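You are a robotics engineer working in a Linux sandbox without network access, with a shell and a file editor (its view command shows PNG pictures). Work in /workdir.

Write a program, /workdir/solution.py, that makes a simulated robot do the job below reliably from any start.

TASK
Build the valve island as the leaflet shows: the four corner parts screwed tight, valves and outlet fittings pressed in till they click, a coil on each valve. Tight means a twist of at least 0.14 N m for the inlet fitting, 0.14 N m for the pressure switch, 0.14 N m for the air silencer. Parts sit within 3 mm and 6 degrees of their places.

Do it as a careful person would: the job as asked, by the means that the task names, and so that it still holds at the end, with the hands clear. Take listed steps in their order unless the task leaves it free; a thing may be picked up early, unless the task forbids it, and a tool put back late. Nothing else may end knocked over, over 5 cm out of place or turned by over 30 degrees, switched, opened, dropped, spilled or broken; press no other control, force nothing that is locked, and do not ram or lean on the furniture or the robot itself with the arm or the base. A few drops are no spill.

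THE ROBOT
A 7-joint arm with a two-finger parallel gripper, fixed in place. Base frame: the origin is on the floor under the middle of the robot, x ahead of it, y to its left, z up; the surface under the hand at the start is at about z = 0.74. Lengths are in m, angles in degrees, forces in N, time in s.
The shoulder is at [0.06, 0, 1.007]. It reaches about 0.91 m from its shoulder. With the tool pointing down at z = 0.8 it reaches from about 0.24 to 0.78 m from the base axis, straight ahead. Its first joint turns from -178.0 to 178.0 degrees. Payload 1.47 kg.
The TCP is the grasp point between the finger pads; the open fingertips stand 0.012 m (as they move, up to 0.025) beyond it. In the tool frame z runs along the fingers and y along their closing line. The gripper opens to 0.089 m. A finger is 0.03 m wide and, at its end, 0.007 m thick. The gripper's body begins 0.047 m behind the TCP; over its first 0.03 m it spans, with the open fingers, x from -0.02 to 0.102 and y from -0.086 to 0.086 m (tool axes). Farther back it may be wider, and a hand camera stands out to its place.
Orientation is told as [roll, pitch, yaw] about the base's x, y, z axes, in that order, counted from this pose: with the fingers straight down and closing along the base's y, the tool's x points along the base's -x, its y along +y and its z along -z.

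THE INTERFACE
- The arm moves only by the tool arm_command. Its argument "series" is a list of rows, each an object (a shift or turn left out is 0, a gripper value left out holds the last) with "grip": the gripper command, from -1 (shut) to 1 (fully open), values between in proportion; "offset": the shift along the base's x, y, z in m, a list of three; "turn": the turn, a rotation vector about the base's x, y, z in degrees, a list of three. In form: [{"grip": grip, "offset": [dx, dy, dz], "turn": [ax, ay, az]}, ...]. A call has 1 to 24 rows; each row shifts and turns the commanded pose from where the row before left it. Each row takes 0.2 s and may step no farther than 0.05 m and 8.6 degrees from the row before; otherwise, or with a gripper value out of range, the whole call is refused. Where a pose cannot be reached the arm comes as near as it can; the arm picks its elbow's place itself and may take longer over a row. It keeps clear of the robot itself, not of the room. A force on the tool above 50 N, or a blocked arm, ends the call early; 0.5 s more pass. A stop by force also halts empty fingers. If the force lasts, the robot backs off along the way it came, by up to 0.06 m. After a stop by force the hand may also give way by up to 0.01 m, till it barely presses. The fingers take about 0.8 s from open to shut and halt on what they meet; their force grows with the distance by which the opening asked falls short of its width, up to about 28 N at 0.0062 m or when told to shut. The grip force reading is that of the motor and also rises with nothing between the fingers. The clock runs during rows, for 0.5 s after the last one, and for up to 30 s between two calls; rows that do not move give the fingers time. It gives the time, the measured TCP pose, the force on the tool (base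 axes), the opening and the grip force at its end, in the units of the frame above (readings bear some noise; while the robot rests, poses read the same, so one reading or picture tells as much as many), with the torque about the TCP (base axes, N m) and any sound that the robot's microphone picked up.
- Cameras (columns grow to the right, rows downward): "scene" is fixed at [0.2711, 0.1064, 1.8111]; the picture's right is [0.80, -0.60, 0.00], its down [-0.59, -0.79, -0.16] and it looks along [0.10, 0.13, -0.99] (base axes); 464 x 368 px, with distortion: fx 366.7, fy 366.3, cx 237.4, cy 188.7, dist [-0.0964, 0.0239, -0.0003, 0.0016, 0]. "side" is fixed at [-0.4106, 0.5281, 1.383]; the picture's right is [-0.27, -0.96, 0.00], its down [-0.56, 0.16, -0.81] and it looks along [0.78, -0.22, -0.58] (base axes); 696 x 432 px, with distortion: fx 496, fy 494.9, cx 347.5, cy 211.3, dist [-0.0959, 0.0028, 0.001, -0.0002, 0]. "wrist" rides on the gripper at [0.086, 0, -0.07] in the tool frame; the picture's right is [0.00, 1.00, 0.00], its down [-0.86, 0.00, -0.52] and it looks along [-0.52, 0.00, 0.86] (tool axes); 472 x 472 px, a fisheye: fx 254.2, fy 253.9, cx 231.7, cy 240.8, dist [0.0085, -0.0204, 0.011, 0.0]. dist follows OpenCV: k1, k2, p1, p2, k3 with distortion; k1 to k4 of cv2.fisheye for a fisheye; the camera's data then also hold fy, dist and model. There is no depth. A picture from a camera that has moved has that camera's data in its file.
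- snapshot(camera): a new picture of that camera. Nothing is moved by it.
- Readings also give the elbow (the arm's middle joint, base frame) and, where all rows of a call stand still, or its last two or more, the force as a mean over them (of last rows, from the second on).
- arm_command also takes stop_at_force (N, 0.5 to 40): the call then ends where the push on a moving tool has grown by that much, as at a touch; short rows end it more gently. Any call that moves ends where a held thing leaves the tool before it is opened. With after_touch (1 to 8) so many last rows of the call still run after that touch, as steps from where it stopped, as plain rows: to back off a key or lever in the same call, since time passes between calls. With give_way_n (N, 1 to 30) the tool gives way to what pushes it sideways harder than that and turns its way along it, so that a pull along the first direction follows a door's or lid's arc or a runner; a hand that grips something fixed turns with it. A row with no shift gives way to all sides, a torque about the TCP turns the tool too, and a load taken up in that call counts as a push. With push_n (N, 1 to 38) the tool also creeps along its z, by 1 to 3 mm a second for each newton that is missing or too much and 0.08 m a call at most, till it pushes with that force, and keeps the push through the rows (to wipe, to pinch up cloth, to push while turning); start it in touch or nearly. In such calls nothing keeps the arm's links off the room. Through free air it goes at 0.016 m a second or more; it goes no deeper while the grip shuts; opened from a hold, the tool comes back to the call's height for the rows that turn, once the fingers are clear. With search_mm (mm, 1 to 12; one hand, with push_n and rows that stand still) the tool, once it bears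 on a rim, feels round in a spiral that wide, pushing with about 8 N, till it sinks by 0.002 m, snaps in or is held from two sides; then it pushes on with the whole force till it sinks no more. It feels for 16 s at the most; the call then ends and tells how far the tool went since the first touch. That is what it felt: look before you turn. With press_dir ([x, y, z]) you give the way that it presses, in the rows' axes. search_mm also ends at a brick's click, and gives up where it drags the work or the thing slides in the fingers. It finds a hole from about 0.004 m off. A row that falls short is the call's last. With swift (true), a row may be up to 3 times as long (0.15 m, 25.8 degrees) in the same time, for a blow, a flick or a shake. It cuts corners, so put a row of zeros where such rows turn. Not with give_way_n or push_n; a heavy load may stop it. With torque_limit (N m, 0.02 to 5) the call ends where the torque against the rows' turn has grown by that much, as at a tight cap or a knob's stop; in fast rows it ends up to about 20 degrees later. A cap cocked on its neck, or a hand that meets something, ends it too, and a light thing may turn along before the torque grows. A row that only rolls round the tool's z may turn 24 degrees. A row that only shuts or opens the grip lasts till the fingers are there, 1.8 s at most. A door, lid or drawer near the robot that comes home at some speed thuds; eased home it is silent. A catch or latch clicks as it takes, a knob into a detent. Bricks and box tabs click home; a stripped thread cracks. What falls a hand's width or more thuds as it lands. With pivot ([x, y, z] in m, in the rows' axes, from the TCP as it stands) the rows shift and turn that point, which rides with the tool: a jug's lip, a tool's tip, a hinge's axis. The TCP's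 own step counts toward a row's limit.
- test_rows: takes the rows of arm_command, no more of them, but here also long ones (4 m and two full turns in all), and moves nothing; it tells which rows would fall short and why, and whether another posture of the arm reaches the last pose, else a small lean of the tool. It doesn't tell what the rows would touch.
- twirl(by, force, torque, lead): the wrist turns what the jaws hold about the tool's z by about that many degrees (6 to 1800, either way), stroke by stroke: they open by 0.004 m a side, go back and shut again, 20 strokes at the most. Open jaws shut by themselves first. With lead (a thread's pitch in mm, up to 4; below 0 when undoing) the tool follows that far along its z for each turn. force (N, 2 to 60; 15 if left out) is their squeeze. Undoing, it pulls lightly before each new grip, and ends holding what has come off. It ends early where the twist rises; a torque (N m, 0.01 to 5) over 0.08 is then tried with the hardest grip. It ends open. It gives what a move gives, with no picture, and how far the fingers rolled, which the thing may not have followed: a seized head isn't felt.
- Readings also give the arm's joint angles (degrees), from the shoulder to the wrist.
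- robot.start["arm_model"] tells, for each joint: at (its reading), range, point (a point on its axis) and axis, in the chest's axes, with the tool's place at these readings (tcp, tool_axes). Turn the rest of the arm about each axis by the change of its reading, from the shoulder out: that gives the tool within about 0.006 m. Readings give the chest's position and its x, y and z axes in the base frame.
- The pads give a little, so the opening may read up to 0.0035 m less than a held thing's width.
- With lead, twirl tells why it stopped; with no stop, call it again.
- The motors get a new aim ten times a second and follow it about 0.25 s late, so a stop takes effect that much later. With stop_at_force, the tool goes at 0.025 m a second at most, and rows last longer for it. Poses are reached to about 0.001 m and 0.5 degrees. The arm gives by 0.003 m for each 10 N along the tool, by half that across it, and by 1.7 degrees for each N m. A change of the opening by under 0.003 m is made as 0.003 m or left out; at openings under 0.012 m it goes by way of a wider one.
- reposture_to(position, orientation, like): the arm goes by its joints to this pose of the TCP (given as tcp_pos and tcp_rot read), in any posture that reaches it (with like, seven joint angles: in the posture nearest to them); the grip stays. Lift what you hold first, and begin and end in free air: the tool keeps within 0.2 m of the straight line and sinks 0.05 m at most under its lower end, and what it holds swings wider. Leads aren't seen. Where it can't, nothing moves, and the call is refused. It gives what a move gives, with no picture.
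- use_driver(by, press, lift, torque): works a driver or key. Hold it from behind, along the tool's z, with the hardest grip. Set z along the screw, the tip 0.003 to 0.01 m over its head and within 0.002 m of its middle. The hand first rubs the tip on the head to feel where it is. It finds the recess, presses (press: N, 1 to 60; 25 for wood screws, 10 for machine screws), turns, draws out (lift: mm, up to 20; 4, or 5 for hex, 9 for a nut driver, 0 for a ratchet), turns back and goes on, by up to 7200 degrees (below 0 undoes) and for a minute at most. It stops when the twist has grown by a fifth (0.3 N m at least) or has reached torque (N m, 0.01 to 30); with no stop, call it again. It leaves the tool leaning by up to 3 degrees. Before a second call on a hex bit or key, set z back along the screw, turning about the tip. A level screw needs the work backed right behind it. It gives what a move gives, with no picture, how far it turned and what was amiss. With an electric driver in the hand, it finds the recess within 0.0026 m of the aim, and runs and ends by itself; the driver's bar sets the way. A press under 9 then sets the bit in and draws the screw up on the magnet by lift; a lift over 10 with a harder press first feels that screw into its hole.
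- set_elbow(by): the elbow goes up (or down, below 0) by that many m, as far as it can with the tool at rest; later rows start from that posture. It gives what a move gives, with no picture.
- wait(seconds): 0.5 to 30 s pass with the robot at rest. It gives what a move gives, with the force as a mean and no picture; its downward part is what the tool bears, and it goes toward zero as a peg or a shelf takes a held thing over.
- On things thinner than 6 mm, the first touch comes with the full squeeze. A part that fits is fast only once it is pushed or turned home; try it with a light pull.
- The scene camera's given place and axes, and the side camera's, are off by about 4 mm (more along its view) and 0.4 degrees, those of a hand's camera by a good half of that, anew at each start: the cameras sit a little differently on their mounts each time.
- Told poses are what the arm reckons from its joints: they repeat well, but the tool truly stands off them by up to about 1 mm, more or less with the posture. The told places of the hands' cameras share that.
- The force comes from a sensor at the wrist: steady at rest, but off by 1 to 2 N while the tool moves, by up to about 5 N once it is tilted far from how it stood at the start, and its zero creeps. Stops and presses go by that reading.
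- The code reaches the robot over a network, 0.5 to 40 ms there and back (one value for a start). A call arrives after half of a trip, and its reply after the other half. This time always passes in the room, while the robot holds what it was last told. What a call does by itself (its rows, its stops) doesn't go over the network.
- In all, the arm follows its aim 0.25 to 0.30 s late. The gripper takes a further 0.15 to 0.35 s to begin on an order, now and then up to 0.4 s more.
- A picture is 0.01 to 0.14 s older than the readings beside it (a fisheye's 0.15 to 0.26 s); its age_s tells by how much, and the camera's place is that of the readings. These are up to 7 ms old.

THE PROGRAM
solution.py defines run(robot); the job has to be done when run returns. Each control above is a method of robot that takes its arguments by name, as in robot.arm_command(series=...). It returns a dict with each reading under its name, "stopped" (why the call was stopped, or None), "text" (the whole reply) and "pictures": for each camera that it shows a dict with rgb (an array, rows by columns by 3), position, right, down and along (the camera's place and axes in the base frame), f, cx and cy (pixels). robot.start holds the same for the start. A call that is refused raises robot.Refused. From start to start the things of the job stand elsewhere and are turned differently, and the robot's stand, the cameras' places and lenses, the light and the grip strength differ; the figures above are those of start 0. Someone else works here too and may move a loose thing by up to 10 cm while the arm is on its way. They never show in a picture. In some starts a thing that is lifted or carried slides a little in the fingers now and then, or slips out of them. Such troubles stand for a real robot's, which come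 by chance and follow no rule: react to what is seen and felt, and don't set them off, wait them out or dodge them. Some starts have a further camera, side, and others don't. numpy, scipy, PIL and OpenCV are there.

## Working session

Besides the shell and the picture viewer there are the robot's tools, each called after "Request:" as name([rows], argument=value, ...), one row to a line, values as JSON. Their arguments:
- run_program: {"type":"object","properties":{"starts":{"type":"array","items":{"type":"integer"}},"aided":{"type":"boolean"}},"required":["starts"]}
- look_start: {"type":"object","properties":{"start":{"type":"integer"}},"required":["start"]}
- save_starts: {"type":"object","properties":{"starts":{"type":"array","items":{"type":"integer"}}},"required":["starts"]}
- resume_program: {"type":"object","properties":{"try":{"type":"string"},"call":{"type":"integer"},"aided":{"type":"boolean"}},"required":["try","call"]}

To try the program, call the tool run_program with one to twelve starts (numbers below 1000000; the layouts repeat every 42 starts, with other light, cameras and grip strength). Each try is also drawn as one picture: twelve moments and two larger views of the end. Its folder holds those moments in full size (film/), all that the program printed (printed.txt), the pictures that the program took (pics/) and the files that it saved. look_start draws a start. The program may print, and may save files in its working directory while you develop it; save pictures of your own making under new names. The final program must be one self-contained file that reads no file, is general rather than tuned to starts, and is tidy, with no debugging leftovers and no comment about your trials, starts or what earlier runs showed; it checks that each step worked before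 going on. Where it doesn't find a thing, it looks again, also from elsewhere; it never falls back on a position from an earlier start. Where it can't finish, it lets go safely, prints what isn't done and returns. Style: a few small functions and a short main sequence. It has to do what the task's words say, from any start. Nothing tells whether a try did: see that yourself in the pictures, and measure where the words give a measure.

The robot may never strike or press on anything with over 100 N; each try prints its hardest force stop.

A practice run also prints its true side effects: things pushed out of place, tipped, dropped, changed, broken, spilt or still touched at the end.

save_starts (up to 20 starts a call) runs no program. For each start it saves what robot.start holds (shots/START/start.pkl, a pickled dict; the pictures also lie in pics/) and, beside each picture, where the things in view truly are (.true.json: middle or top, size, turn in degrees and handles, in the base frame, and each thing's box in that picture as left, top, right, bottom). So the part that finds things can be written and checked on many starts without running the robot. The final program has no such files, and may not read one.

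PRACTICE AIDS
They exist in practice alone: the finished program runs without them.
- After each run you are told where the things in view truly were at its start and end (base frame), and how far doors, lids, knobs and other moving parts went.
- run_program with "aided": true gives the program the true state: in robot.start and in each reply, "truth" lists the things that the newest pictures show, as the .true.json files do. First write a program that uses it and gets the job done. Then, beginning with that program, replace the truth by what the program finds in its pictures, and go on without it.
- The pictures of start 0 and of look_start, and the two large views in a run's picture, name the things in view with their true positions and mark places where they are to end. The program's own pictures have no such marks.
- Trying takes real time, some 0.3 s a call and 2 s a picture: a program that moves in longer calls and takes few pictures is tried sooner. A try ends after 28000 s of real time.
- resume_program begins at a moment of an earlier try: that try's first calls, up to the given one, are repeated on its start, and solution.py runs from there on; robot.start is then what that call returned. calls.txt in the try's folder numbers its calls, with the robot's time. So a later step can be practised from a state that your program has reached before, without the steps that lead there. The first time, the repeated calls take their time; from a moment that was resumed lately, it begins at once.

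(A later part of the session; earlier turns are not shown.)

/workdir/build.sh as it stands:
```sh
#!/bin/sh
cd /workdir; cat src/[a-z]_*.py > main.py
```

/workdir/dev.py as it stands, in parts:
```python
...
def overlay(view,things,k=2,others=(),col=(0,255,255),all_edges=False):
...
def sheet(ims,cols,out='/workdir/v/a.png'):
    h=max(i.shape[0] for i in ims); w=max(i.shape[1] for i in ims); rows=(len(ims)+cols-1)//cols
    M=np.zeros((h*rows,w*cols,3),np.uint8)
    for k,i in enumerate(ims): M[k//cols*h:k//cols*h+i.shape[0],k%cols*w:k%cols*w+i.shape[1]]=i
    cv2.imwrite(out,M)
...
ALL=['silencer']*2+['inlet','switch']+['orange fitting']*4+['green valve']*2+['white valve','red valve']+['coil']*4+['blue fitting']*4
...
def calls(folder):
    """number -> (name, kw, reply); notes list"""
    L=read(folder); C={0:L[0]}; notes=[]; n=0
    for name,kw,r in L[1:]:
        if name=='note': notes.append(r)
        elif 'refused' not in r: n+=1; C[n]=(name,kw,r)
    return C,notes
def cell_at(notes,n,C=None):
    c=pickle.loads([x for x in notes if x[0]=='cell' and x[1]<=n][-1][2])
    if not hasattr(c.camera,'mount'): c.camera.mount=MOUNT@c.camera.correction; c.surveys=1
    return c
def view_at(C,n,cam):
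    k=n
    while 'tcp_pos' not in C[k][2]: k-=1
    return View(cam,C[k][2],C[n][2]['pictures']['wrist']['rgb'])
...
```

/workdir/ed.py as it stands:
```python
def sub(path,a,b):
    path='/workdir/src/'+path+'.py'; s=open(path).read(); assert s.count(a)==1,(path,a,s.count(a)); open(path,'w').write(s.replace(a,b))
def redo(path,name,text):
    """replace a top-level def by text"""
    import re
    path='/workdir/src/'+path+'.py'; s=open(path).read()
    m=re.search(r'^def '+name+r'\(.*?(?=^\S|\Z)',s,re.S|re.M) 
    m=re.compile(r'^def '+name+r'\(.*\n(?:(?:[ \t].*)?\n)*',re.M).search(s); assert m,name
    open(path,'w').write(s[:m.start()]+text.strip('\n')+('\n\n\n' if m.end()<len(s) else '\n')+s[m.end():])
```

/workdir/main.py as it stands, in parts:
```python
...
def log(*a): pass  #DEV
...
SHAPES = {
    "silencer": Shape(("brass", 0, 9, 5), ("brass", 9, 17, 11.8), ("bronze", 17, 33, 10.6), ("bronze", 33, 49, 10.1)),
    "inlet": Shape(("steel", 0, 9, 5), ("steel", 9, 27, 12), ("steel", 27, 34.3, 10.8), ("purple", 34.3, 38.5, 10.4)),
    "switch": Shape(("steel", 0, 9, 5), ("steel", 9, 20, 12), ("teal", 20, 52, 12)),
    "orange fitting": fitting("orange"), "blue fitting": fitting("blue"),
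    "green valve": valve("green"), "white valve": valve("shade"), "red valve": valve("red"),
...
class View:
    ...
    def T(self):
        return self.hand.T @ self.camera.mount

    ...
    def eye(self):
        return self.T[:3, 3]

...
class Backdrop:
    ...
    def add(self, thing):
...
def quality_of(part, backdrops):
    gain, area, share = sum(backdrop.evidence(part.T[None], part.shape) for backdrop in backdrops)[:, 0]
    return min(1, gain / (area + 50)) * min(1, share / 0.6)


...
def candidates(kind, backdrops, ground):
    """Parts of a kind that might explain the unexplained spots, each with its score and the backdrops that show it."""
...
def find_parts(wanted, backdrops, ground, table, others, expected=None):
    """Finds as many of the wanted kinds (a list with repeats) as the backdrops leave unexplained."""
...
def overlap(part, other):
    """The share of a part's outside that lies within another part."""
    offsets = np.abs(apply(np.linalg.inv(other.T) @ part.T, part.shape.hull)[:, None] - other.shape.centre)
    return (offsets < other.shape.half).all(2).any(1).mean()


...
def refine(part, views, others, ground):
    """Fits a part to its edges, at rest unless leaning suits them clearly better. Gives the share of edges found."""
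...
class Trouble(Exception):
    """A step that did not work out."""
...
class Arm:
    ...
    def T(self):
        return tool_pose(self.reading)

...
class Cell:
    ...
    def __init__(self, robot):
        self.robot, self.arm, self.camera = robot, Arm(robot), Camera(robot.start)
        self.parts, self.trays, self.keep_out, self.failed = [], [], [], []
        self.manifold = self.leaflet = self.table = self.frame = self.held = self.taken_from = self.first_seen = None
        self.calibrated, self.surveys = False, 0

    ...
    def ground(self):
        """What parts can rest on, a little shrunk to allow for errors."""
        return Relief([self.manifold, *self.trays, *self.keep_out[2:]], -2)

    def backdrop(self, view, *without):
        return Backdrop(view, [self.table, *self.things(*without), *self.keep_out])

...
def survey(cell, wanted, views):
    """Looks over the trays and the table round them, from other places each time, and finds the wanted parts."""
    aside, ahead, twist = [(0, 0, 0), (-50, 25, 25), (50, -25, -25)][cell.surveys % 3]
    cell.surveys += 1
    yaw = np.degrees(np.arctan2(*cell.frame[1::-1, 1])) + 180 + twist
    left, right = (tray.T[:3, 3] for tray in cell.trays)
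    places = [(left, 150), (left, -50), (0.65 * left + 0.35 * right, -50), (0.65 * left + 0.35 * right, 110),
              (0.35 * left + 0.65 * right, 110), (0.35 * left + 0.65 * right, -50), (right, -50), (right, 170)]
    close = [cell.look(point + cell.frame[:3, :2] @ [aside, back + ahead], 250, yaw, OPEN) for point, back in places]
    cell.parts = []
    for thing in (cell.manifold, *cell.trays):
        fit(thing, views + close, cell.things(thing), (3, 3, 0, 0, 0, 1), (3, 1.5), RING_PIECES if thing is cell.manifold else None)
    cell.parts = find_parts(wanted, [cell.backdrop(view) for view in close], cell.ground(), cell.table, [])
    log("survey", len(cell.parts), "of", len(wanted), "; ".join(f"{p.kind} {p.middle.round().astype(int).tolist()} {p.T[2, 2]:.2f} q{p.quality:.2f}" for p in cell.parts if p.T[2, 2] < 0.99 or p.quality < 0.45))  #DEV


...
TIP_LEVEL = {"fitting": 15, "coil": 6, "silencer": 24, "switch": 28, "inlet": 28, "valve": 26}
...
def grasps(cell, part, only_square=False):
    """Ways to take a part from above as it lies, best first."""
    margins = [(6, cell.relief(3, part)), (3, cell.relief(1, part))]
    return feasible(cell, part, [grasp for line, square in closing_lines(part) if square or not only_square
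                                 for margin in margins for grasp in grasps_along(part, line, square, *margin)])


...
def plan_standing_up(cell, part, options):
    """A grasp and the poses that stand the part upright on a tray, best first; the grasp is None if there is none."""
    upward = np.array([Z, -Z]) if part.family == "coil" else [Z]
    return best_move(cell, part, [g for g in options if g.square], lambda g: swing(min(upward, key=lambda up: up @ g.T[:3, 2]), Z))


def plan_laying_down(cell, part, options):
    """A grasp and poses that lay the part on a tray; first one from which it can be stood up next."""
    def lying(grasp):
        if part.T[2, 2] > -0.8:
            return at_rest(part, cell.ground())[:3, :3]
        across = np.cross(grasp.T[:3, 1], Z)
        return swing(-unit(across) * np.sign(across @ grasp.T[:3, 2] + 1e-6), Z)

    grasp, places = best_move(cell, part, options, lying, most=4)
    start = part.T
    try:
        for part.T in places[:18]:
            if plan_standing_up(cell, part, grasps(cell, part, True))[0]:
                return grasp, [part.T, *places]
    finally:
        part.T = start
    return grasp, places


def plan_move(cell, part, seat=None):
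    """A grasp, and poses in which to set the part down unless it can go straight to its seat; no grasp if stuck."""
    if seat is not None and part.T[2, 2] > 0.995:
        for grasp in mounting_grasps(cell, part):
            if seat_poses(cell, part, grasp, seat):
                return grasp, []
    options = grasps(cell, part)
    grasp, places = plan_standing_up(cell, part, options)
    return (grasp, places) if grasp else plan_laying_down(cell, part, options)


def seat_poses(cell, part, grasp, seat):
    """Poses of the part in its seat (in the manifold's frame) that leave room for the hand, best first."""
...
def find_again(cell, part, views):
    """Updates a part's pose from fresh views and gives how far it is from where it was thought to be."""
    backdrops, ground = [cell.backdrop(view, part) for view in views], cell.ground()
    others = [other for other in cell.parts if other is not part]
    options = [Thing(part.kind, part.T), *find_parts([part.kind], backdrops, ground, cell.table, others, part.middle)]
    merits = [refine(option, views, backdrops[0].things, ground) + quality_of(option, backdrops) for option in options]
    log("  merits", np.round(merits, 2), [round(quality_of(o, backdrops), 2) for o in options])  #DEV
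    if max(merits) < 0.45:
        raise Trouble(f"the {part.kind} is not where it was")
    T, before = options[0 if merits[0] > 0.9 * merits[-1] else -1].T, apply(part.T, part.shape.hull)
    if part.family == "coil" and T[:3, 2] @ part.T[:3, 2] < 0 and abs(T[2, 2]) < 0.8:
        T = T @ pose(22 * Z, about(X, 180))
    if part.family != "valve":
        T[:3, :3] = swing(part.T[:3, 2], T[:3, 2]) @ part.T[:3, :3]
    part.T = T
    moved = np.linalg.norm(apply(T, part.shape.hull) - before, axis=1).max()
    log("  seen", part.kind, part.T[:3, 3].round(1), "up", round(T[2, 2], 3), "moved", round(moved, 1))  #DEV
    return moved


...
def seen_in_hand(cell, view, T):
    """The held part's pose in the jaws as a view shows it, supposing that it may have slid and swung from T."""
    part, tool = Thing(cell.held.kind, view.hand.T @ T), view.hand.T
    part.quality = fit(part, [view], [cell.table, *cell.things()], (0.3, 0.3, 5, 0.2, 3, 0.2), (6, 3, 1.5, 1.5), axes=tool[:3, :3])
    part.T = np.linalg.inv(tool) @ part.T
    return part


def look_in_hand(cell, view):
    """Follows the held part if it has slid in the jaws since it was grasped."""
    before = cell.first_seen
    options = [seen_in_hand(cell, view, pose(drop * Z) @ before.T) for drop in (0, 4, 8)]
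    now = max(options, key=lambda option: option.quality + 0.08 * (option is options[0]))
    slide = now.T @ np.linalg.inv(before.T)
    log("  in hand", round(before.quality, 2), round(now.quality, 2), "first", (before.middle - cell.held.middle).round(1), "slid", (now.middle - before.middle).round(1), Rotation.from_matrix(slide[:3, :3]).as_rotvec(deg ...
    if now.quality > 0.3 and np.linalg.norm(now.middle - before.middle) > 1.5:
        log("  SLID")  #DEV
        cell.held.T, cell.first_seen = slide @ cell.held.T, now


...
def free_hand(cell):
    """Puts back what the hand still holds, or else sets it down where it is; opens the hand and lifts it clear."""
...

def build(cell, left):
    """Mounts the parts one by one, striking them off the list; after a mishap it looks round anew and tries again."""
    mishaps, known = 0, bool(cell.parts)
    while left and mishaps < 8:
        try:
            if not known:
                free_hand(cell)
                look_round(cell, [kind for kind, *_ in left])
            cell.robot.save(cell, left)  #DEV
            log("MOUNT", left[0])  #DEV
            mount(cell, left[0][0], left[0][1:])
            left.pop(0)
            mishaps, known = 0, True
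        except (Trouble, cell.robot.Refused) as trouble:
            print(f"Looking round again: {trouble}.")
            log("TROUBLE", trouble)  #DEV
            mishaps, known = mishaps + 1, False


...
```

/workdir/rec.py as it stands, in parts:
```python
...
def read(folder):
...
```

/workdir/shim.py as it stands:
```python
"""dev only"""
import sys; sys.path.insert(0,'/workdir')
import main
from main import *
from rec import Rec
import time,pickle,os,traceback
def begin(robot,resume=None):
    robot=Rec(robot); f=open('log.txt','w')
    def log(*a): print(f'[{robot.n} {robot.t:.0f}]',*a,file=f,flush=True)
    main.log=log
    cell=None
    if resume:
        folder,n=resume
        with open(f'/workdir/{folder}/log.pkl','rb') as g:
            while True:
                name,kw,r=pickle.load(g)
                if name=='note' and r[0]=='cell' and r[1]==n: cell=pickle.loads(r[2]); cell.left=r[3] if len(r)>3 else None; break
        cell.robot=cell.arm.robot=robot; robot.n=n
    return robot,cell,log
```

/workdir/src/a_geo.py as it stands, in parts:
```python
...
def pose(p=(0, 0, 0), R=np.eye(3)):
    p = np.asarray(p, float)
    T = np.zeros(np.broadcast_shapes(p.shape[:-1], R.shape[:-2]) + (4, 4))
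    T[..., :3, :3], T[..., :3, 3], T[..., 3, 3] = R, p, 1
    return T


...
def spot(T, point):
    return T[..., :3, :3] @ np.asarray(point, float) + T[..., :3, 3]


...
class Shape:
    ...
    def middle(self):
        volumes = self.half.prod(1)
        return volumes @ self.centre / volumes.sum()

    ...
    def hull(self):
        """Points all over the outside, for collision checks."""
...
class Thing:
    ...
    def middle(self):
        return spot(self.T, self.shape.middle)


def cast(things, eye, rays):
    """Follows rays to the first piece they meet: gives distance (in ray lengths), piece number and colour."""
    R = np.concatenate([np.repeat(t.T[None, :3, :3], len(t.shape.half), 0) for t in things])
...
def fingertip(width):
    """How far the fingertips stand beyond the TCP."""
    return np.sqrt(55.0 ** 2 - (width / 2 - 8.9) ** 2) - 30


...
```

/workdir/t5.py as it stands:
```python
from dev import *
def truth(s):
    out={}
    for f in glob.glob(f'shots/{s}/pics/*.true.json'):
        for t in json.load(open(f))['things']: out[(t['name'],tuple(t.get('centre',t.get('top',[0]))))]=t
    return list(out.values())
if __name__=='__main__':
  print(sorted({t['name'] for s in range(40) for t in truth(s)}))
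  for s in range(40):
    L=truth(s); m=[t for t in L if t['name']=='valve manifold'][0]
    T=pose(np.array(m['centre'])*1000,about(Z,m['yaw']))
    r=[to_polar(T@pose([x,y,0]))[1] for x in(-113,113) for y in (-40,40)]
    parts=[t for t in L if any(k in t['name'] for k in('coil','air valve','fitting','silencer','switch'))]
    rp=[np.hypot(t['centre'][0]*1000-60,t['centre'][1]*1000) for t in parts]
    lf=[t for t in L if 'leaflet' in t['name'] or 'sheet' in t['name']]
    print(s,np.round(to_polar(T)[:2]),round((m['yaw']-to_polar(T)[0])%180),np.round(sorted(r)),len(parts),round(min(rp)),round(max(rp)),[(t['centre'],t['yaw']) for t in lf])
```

```bash
cd /workdir && python - <<'EOF'
from ed import *
sub('f_plan','''        for part.T in places[:18]:
            if plan_standing_up(cell, part, grasps(cell, part, True))[0]:
                return grasp, [part.T, *places]
''','''        for T in places[:18]:
            part.T = T
            if plan_standing_up(cell, part, grasps(cell, part, True))[0]:
                return grasp, [T, *places]
''')
EOF
./build.sh; cat > t4.py <<'EOF'
from dev import *
import re,sys
for s in (4,5,8,2):
  C,N=calls(f'runs/017_start{s}'); lines=open(f'runs/017_start{s}/log.txt').read().split('\n')
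  direct=False; out=[]
  for l in lines:
    m=re.match(r'\[(\d+) ',l)
    if not m: continue
    n=int(m[1])
    if ' plan ' in l: kind=re.search(r'plan ([a-z ]+) \[',l)[1]; direct=l.endswith('False'); c=cell_at(N,n); c.parts=[]
    if not direct: continue
    if 'held off' in l:
        sh=SHAPES[kind]; fam=kind.split()[-1]; w=np.ptp(sh.hull[sh.hull[:,2]>TIP_LEVEL[fam],0]); c.held=Thing(kind,np.eye(4))
        opts=[seen_in_hand(c,view_at(C,n,c.camera),np.linalg.inv(pose(Z*(TIP_LEVEL[fam]+fingertip(round(w))),np.c_[np.cross(y,-Z),y,-Z]))) for y in (X,-X)]
        first=max(opts,key=lambda o:o.quality); k=0
    if 'in hand' in l:
        k+=1
        if k>2: continue
        v=view_at(C,n,c.camera); o=[seen_in_hand(c,v,pose(d*Z)@first.T) for d in (0,4,8)]
        print(s,n,kind,round(first.quality,2),' '.join(f"{q.quality:.2f}:{(q.middle-first.middle)[2]:.1f}" for q in o))
EOF
python t4.py
```

```text
4 75 silencer 0.25 0.31:-0.0 0.10:2.8 0.17:7.4
4 140 silencer 0.15 0.19:0.3 0.18:1.0 0.09:7.3
4 144 silencer 0.15 0.15:-0.0 0.10:2.1 0.12:6.9
4 167 inlet 0.48 0.49:0.3 0.49:0.4 0.07:7.3
4 189 switch 0.23 0.37:0.0 0.21:3.4 0.20:7.9
4 212 orange fitting 0.25 0.23:-0.0 0.28:4.7 0.28:4.8
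4 216 orange fitting 0.25 0.25:0.0 0.33:4.7 0.37:11.4
4 243 orange fitting 0.29 0.51:-1.8 0.27:5.6 0.26:5.6
4 247 orange fitting 0.29 0.50:-1.8 0.37:5.5 0.36:5.5
4 274 orange fitting 0.27 0.27:-0.1 0.31:5.0 0.15:7.7
4 278 orange fitting 0.27 0.31:-0.1 0.28:5.0 0.14:8.2
4 344 orange fitting 0.34 0.39:-0.1 0.32:3.8 0.33:8.9
4 348 orange fitting 0.34 0.28:-0.1 0.19:6.3 0.22:8.2
4 375 green valve 0.13 0.18:-1.3 0.05:3.3 0.02:5.5
4 379 green valve 0.13 0.17:-1.3 0.04:2.8 0.01:8.4
4 484 white valve 0.52 0.43:5.1 0.47:5.2 0.47:5.3
4 507 green valve 0.2 0.31:-0.9 0.28:1.1 0.09:9.5
4 530 red valve 0.34 0.34:1.2 0.33:1.3 0.13:11.0
4 554 coil 0.64 0.68:-0.2 0.68:-0.2 0.33:12.1
4 575 coil 0.02 0.70:-3.7 0.29:7.8 0.28:8.0
4 597 coil 0.05 0.05:0.7 0.22:6.5 0.22:6.7
4 618 coil 0.07 0.68:0.3 0.67:0.4 0.35:12.8
4 623 coil 0.07 0.63:-0.3 0.63:-0.3 0.34:11.4
4 772 coil 0.64 0.69:-0.1 0.69:-0.0 0.34:12.2
4 795 blue fitting 0.06 0.26:-3.3 0.08:2.0 0.48:10.0
4 820 blue fitting 0.26 0.24:-0.1 0.32:5.4 0.32:5.5
4 973 blue fitting 0.33 0.22:-0.1 0.22:0.0 0.08:7.9
4 1014 blue fitting 0.37 0.29:-0.2 0.28:-0.0 0.41:11.4
5 53 silencer 0.41 0.35:0.0 0.21:4.5 0.21:7.9
5 134 silencer 0.36 0.32:0.0 0.24:4.7 0.22:8.0
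5 192 inlet 0.74 0.72:0.1 0.25:4.5 0.32:7.5
5 235 switch 0.38 0.47:-0.1 0.23:5.7 0.21:8.2
5 259 orange fitting 0.6 0.60:-0.1 0.59:-0.0 0.25:7.2
5 282 orange fitting 0.65 0.65:0.1 0.65:0.1 0.35:7.5
5 345 orange fitting 0.53 0.77:0.1 0.77:0.2 0.31:7.7
5 370 orange fitting 0.6 0.74:2.0 0.75:2.0 0.26:9.5
5 393 green valve 0.49 0.63:0.1 0.63:0.1 0.32:7.2
5 416 white valve 0.45 0.76:0.2 0.76:0.3 0.32:6.5
5 439 green valve 0.46 0.55:-0.1 0.55:-0.1 0.24:9.5
5 462 red valve 0.52 0.61:0.0 0.61:0.1 0.27:6.8
5 485 coil 0.66 0.71:-0.1 0.71:-0.1 0.34:12.3
5 506 coil 0.64 0.65:-0.2 0.64:-0.2 0.23:12.4
5 628 coil 0.67 0.57:-0.2 0.57:-0.1 0.26:12.5
5 667 coil 0.52 0.61:-0.2 0.60:-0.1 0.30:12.7
5 689 blue fitting 0.72 0.77:1.1 0.76:1.1 0.40:8.6
5 767 blue fitting 0.75 0.65:0.1 0.34:3.6 0.21:8.9
5 830 blue fitting 0.74 0.66:0.1 0.31:3.4 0.20:6.5
5 920 blue fitting 0.67 0.62:-0.0 0.39:3.6 0.31:7.0
8 72 silencer 0.3 0.29:-0.1 0.27:4.5 0.34:8.1
8 135 silencer 0.29 0.28:0.0 0.18:4.3 0.17:8.0
8 158 inlet 0.83 0.65:-0.0 0.33:7.1 0.34:7.7
8 182 switch 0.61 0.74:-0.2 0.74:-0.1 0.18:11.1
8 204 orange fitting 0.72 0.78:1.3 0.79:1.3 0.29:8.6
8 227 orange fitting 0.62 0.74:-0.1 0.74:-0.0 0.27:7.3
8 250 orange fitting 0.71 0.63:0.1 0.63:0.1 0.26:7.3
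8 306 orange fitting 0.78 0.75:0.0 0.76:0.1 0.32:7.3
8 329 green valve 0.49 0.56:0.1 0.56:0.1 0.19:9.3
8 352 white valve 0.43 0.66:-0.2 0.66:-0.1 0.18:5.5
8 375 green valve 0.43 0.50:0.2 0.50:0.3 0.18:8.9
8 398 red valve 0.5 0.60:0.4 0.61:0.5 0.18:6.3
8 421 coil 0.48 0.58:-0.1 0.58:-0.1 0.29:12.7
8 476 coil 0.6 0.68:-0.2 0.68:-0.2 0.25:12.3
8 497 coil 0.62 0.70:-0.1 0.70:-0.1 0.31:12.6
8 545 coil 0.53 0.61:-0.2 0.60:-0.2 0.32:12.5
8 566 blue fitting 0.67 0.65:-0.0 0.16:3.6 0.31:7.3
8 589 blue fitting 0.73 0.68:-0.0 0.21:3.4 0.26:7.5
8 612 blue fitting 0.71 0.77:0.1 0.77:0.1 0.36:7.3
8 669 blue fitting 0.75 0.68:-0.2 0.07:3.4 0.36:7.3
2 94 silencer 0.35 0.34:0.1 0.21:4.8 0.23:8.0
2 135 silencer 0.26 0.20:0.0 0.10:4.2 0.13:8.6
2 157 inlet 0.81 0.72:-0.1 0.71:-0.0 0.39:8.0
2 180 switch 0.67 0.68:-0.1 0.68:-0.1 0.23:11.8
2 202 orange fitting 0.6 0.53:0.2 0.53:0.2 0.23:7.7
2 225 orange fitting 0.61 0.60:0.2 0.60:0.3 0.26:7.6
2 299 orange fitting 0.63 0.57:0.0 0.57:0.1 0.27:7.4
2 341 orange fitting 0.79 0.66:-0.0 0.65:0.0 0.21:7.4
2 364 green valve 0.46 0.52:-0.1 0.51:-0.1 0.22:8.6
2 387 white valve 0.46 0.73:0.1 0.73:0.2 0.24:7.8
2 463 green valve 0.49 0.55:0.2 0.54:0.2 0.28:7.8
2 486 red valve 0.47 0.51:0.2 0.50:0.4 0.27:7.9
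2 510 coil 0.59 0.65:-0.1 0.65:-0.0 0.32:12.4
2 533 coil 0.54 0.53:-0.2 0.53:-0.1 0.22:12.5
2 555 coil 0.55 0.57:-0.1 0.57:-0.1 0.22:12.3
2 580 coil 0.56 0.66:-0.1 0.67:-0.1 0.30:12.4
2 601 blue fitting 0.66 0.69:0.0 0.22:4.0 0.20:7.5
2 624 blue fitting 0.68 0.78:-0.0 0.78:0.0 0.27:7.6
2 647 blue fitting 0.63 0.54:-0.1 0.35:4.0 0.29:7.5
2 704 blue fitting 0.65 0.56:0.0 0.28:3.8 0.30:7.3
```

```bash
cd /workdir && python - <<'EOF'
from ed import *
sub('g_job','''    options = [seen_in_hand(cell, view, pose(drop * Z) @ before.T) for drop in (0, 4, 8)]
    now = max(options, key=lambda option: option.quality + 0.08 * (option is options[0]))
''','''    now = max((seen_in_hand(cell, view, pose(drop * Z) @ before.T) for drop in (0, 4, 8)), key=lambda seen: seen.quality)
''')
sub('g_job','if now.quality > 0.3 and','if now.quality > 0.43 and')
EOF
./build.sh; cat > t6.py <<'EOF'
"""re-run the first survey of recorded runs"""
from dev import *
import re,sys
for f in sys.argv[1:]:
  C,N=calls(f'runs/{f}'); lines=open(f'runs/{f}/log.txt').read().split('\n')
  n=[int(re.match(r'\[(\d+) ',l)[1]) for l in lines if ' survey ' in l][0]
  c=cell_at(N,n); old=c.parts; c.parts=[]
  ns=[k for k in C if C[k][0]=='snapshot' and k<=n][-8:]
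  t=time.process_time(); new=find_parts(ALL,[c.backdrop(view_at(C,k,c.camera)) for k in ns],c.ground(),c.table,[])
  d=[min(np.linalg.norm(p.middle-o.middle) for o in old if o.kind==p.kind) for p in new]
  print(f,len(old),len(new),round(time.process_time()-t),'maxd',round(max(d),1),[(p.kind,round(p.quality,2)) for p in new if p.quality<0.5 or p.kind in('coil','white valve')],flush=True)
EOF
(python t6.py 017_start1 017_start2 017_start3 & python t6.py 017_start5 017_start6 017_start7 017_start8; wait) | sed 's/np.float64//g'
```

```text
017_start5 19 20 67 maxd 128.5 [('white valve', (0.62)), ('coil', (0.66)), ('coil', (0.62)), ('coil', (0.64)), ('coil', (0.51))]
017_start1 20 20 67 maxd 11.4 [('green valve', (0.47)), ('white valve', (0.59)), ('coil', (0.72)), ('coil', (0.68)), ('coil', (0.61)), ('coil', (0.5))]
017_start6 20 20 64 maxd 343.1 [('white valve', (0.66)), ('coil', (0.69)), ('coil', (0.62)), ('coil', (0.61)), ('coil', (0.63)), ('orange fitting', (0.39))]
017_start2 20 20 59 maxd 0.6 [('coil', (0.7)), ('coil', (0.67)), ('coil', (0.66)), ('white valve', (0.51)), ('coil', (0.69)), ('orange fitting', (0.44))]
017_start7 20 20 51 maxd 1.7 [('white valve', (0.78)), ('coil', (0.73)), ('coil', (0.73)), ('coil', (0.65)), ('coil', (0.52)), ('orange fitting', (0.38))]
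017_start3 20 20 48 maxd 0.6 [('coil', (0.6)), ('coil', (0.53)), ('coil', (0.49)), ('coil', (0.45)), ('white valve', (0.33)), ('orange fitting', (0.31))]
017_start8 20 20 57 maxd 1.0 [('white valve', (0.55)), ('coil', (0.65)), ('coil', (0.62)), ('coil', (0.54)), ('coil', (0.5)), ('orange fitting', (0.33))]
```

```bash
cd /workdir && cat > t4.py <<'EOF'
from dev import *
from t5 import truth
import re
f='017_start6'
C,N=calls(f'runs/{f}'); lines=open(f'runs/{f}/log.txt').read().split('\n')
n=[int(re.match(r'\[(\d+) ',l)[1]) for l in lines if ' survey ' in l][0]
c=cell_at(N,n); old=c.parts; c.parts=[]
ns=[k for k in C if C[k][0]=='snapshot' and k<=n][-8:]
V=[view_at(C,k,c.camera) for k in ns]
new=find_parts(ALL,[c.backdrop(v) for v in V],c.ground(),c.table,[])
for A,B,name in((new,old,'new'),(old,new,'old')):
  for p in A:
    if min(np.linalg.norm(p.middle-o.middle) for o in B if o.kind==p.kind)>5: print(name,p.kind,p.middle.round(),p.T[2,2].round(2),p.quality,p.info)
print([(t['name'],t['centre'],t['tilt']) for t in truth(6) if 'fitting' in t['name'] or 'coil' in t['name']])
sheet([overlay(v,new,1) for v in V],4)
EOF
python t4.py; grep -E "survey|TROUBLE" runs/017_start6/log.txt | cut -c1-400
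```

```text
new white valve [-91. 515. 767.] 0.0 0.658907684595307 (0.24529954206037835, 0.1296785436374987)
old white valve [252. 529. 773.] 1.0 0.5690214507048854 (0.7270781965402087, 0.7236850990301369)
[('solenoid coil', [0.103, 0.566, 0.767], 0), ('solenoid coil', [0.158, 0.3, 0.751], 90), ('solenoid coil', [0.238, 0.394, 0.767], 0), ('solenoid coil', [0.182, 0.513, 0.767], 0), ('outlet fitting', [0.493, 0.083, 0.761], 0), ('outlet fitting', [0.535, 0.125, 0.761], 0), ('outlet fitting', [0.535, 0.04, 0.761], 0), ('outlet fitting', [0.578, 0.083, 0.761], 0), ('outlet fitting', [0.578, -0.002, 0.761], 0), ('outlet fitting', [0.62, 0.04, 0.761], 0), ('outlet fitting', [0.62, -0.045, 0.761], 0)]
[38 56] survey 20 of 20 green valve [393, 477, 751] -0.00 q0.78; silencer [787, 190, 752] 0.00 q0.86; silencer [838, 162, 752] 0.00 q0.83; inlet [750, 250, 752] 0.00 q0.64; coil [157, 300, 751] 0.00 q0.49; orange fitting [485, 6, 747] -0.00 q0.38
[529 1291] TROUBLE the part slipped out of the jaws
[558 1336] survey 6 of 6 coil [157, 300, 751] 0.00 q0.55
```

View /workdir/v/a.png

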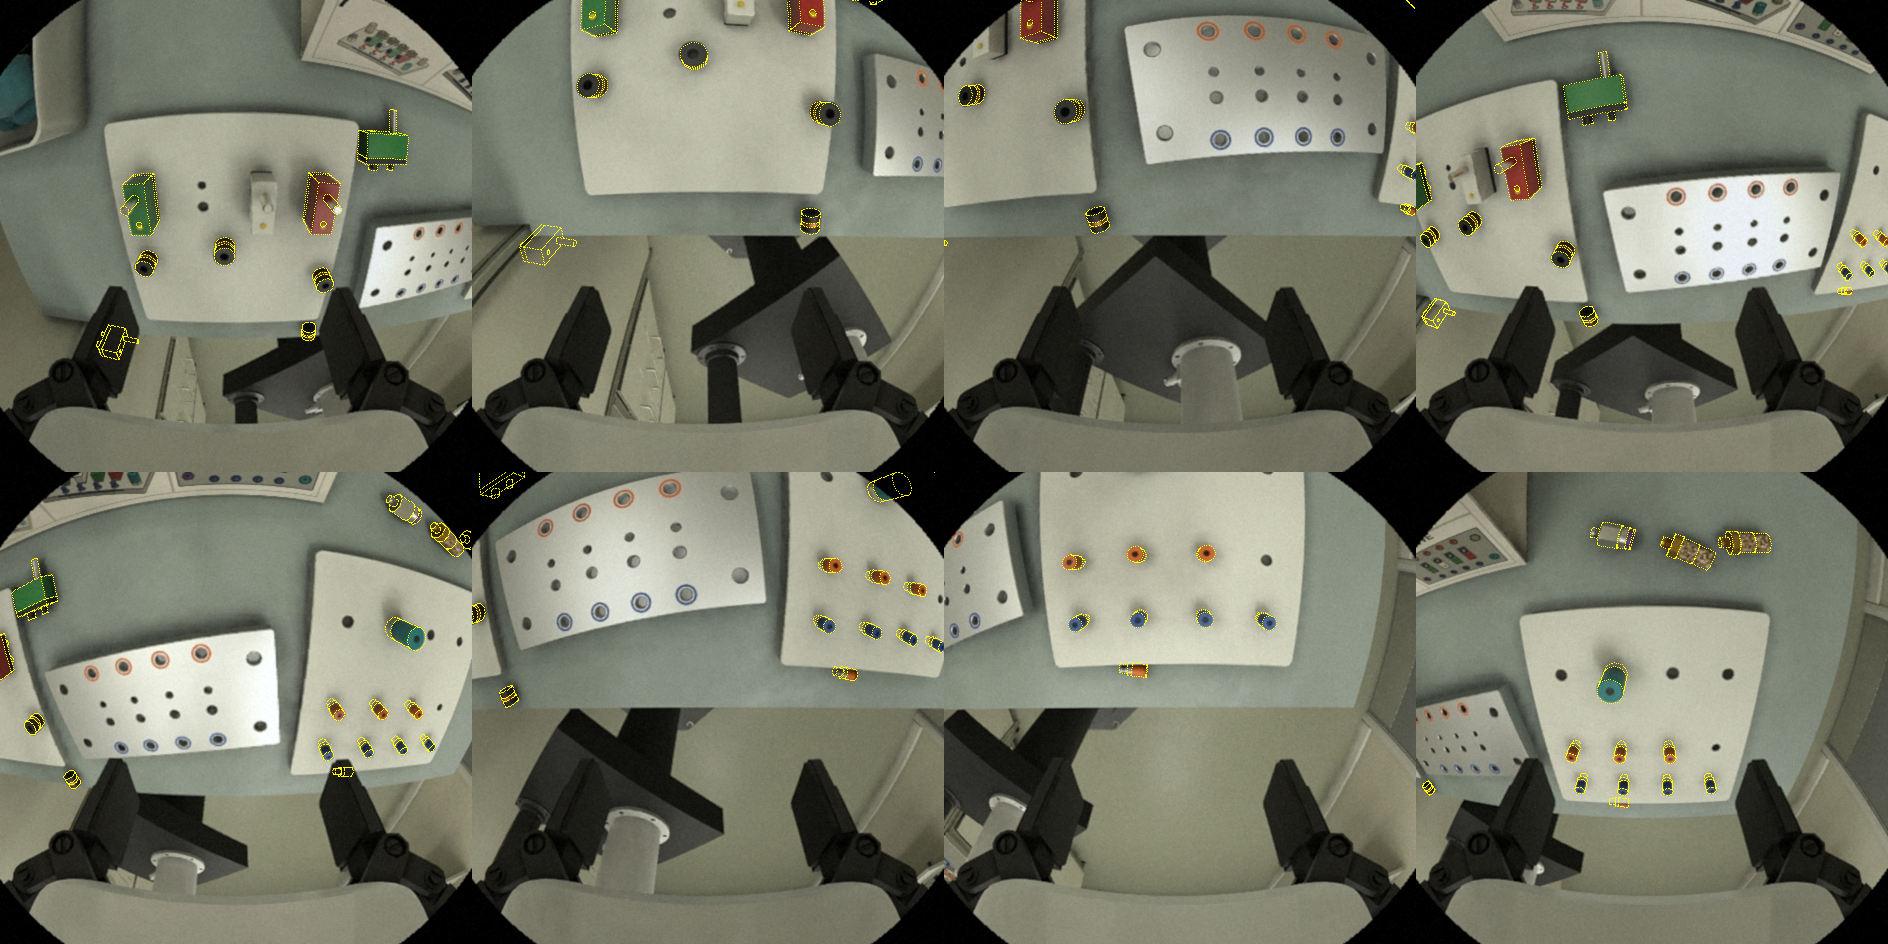

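```bash
cd /workdir && python - <<'EOF'
from ed import *
redo('c_find','find_parts','''
def find_parts(wanted, backdrops, ground, table, others, trust):
    """Finds as many of the wanted kinds (a list with repeats) as the backdrops leave unexplained, clear ones first."""
    wanted, found = list(wanted), []
    options = [option for kind in sorted(set(wanted)) for option in candidates(kind, backdrops, ground)]
    for least in (0.35, 0.2):
        for _, part, near in sorted(options, key=lambda option: -option[0] * trust(option[1])):
            on_table = (np.abs(spot(np.linalg.inv(table.T), part.middle)) < table.shape.half[0])[:2].all()
            if part.kind not in wanted or not on_table or any(overlap(part, other) > 0.2 for other in others + found):
                continue
            part.quality, views = quality_of(part, near), [backdrop.view for backdrop in near]
            if part.quality > 0.25 and refine(part, views, [*backdrops[0].things, *found], ground) * min(1, trust(part)) > least:
                found.append(part)
                wanted.remove(part.kind)
                for backdrop in backdrops if wanted else []:
                    backdrop.add(part)
    return found
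''')
sub('g_job','''    options = [Thing(part.kind, part.T), *find_parts([part.kind], backdrops, ground, cell.table, others, part.middle)]
''','''    found = find_parts([part.kind], backdrops, ground, cell.table, others, lambda p: 2 if p.is_near([part.middle], 15) else 1)
    options = [Thing(part.kind, part.T), *found]
''')
sub('g_job','''    if max(merits) < 0.45:
''','''    if max(merits) < 0.45:
        cell.vacant.append(part.middle)
''')
sub('a_geo','''        return spot(self.T, self.shape.middle)
''','''        return spot(self.T, self.shape.middle)

    def is_near(self, points, distance):
        return any(np.linalg.norm(self.middle - point) < distance for point in points)
''')
sub('e_world','''self.parts, self.trays, self.keep_out, self.failed = [], [], [], []''','''self.parts, self.trays, self.keep_out, self.failed, self.vacant = [], [], [], [], []''')
sub('e_world','''    cell.parts = find_parts(wanted, [cell.backdrop(view) for view in close], cell.ground(), cell.table, [])
''','''    backdrops = [cell.backdrop(view) for view in close]
    cell.parts = find_parts(wanted, backdrops, cell.ground(), cell.table, [], lambda p: 0.5 if p.is_near(cell.vacant, 20) else 1)
''')
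sub('e_world','''f"{p.kind} {p.middle.round().astype(int).tolist()} {p.T[2, 2]:.2f} q{p.quality:.2f}" for p in cell.parts if p.T[2, 2] < 0.99 or p.quality < 0.45''','''f"{p.kind} {p.middle.round().astype(int).tolist()} {p.T[2, 2]:.2f} q{p.quality:.2f} e{max(p.info):.2f}" for p in cell.parts if p.T[2, 2] < 0.99 or p.quality < 0.45 or max(p.info) < 0.45''')
EOF
./build.sh; sed -i 's/c.table,\[\])/c.table,[],lambda p:1)/; s/(p.kind,round(p.quality,2)) for p in new if p.quality<0.5 or p.kind in(.coil.,.white valve.)/(p.kind,round(p.quality,2),round(max(p.info),2)) for p in new if p.quality<0.45 or max(p.info)<0.5/' t6.py; (python t6.py 017_start1 017_start2 017_start3 & python t6.py 017_start5 017_start6 017_start7 017_start8; wait) | sed 's/np.float64//g'
```

```text
017_start5 19 20 59 maxd 128.5 []
017_start1 20 20 60 maxd 11.4 [('green valve', (0.43), 0.25)]
017_start6 20 20 61 maxd 0.3 [('orange fitting', (0.39), 0.75)]
017_start2 20 20 60 maxd 0.6 [('orange fitting', (0.44), 0.81)]
017_start7 20 20 54 maxd 1.7 [('orange fitting', (0.38), 0.78)]
017_start3 20 20 50 maxd 0.6 [('white valve', (0.33), 0.74), ('orange fitting', (0.31), 0.75)]
017_start8 20 20 65 maxd 1.0 [('orange fitting', (0.33), 0.9)]
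```

```bash
cd /workdir && python - <<'EOF'
from ed import *
sub('f_plan','''            if seat_poses(cell, part, grasp, seat):
                return grasp, []
''','''            if seat_poses(cell, part, grasp, seat):
                return grasp, []
            if part.family != "valve":
                raise Trouble(f"the hand has no room at the place of the {part.kind}")
''')
sub('g_job','''        except (Trouble, cell.robot.Refused) as trouble:
''','''        except Exception as trouble:
            if not isinstance(trouble, Trouble): log("CRASH", __import__("traceback").format_exc())  #DEV
''')
sub('g_job','''    build(cell, left)
    free_hand(cell)
''','''    build(cell, left)
    with suppress(Trouble, robot.Refused):
        free_hand(cell)
''')
EOF
./build.sh; cat solution.py; ls resume.json 2>/dev/null; python -c "import main"
```

```text
import sys; sys.path.insert(0,'/workdir')
from shim import *
import json
def run(robot):
    resume=json.load(open('/workdir/resume.json')) if robot.start['t']>0 else None
    robot,cell,log=begin(robot,resume); t0=time.time()
    try:
        if cell: build(cell,cell.left); free_hand(cell); print('left',len(cell.left))
        else: main.run(robot)
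    except Exception: log(traceback.format_exc()); print(traceback.format_exc()[-400:])
    print('t',robot.t,'real',round(time.time()-t0),'cpu',round(time.process_time()))
```

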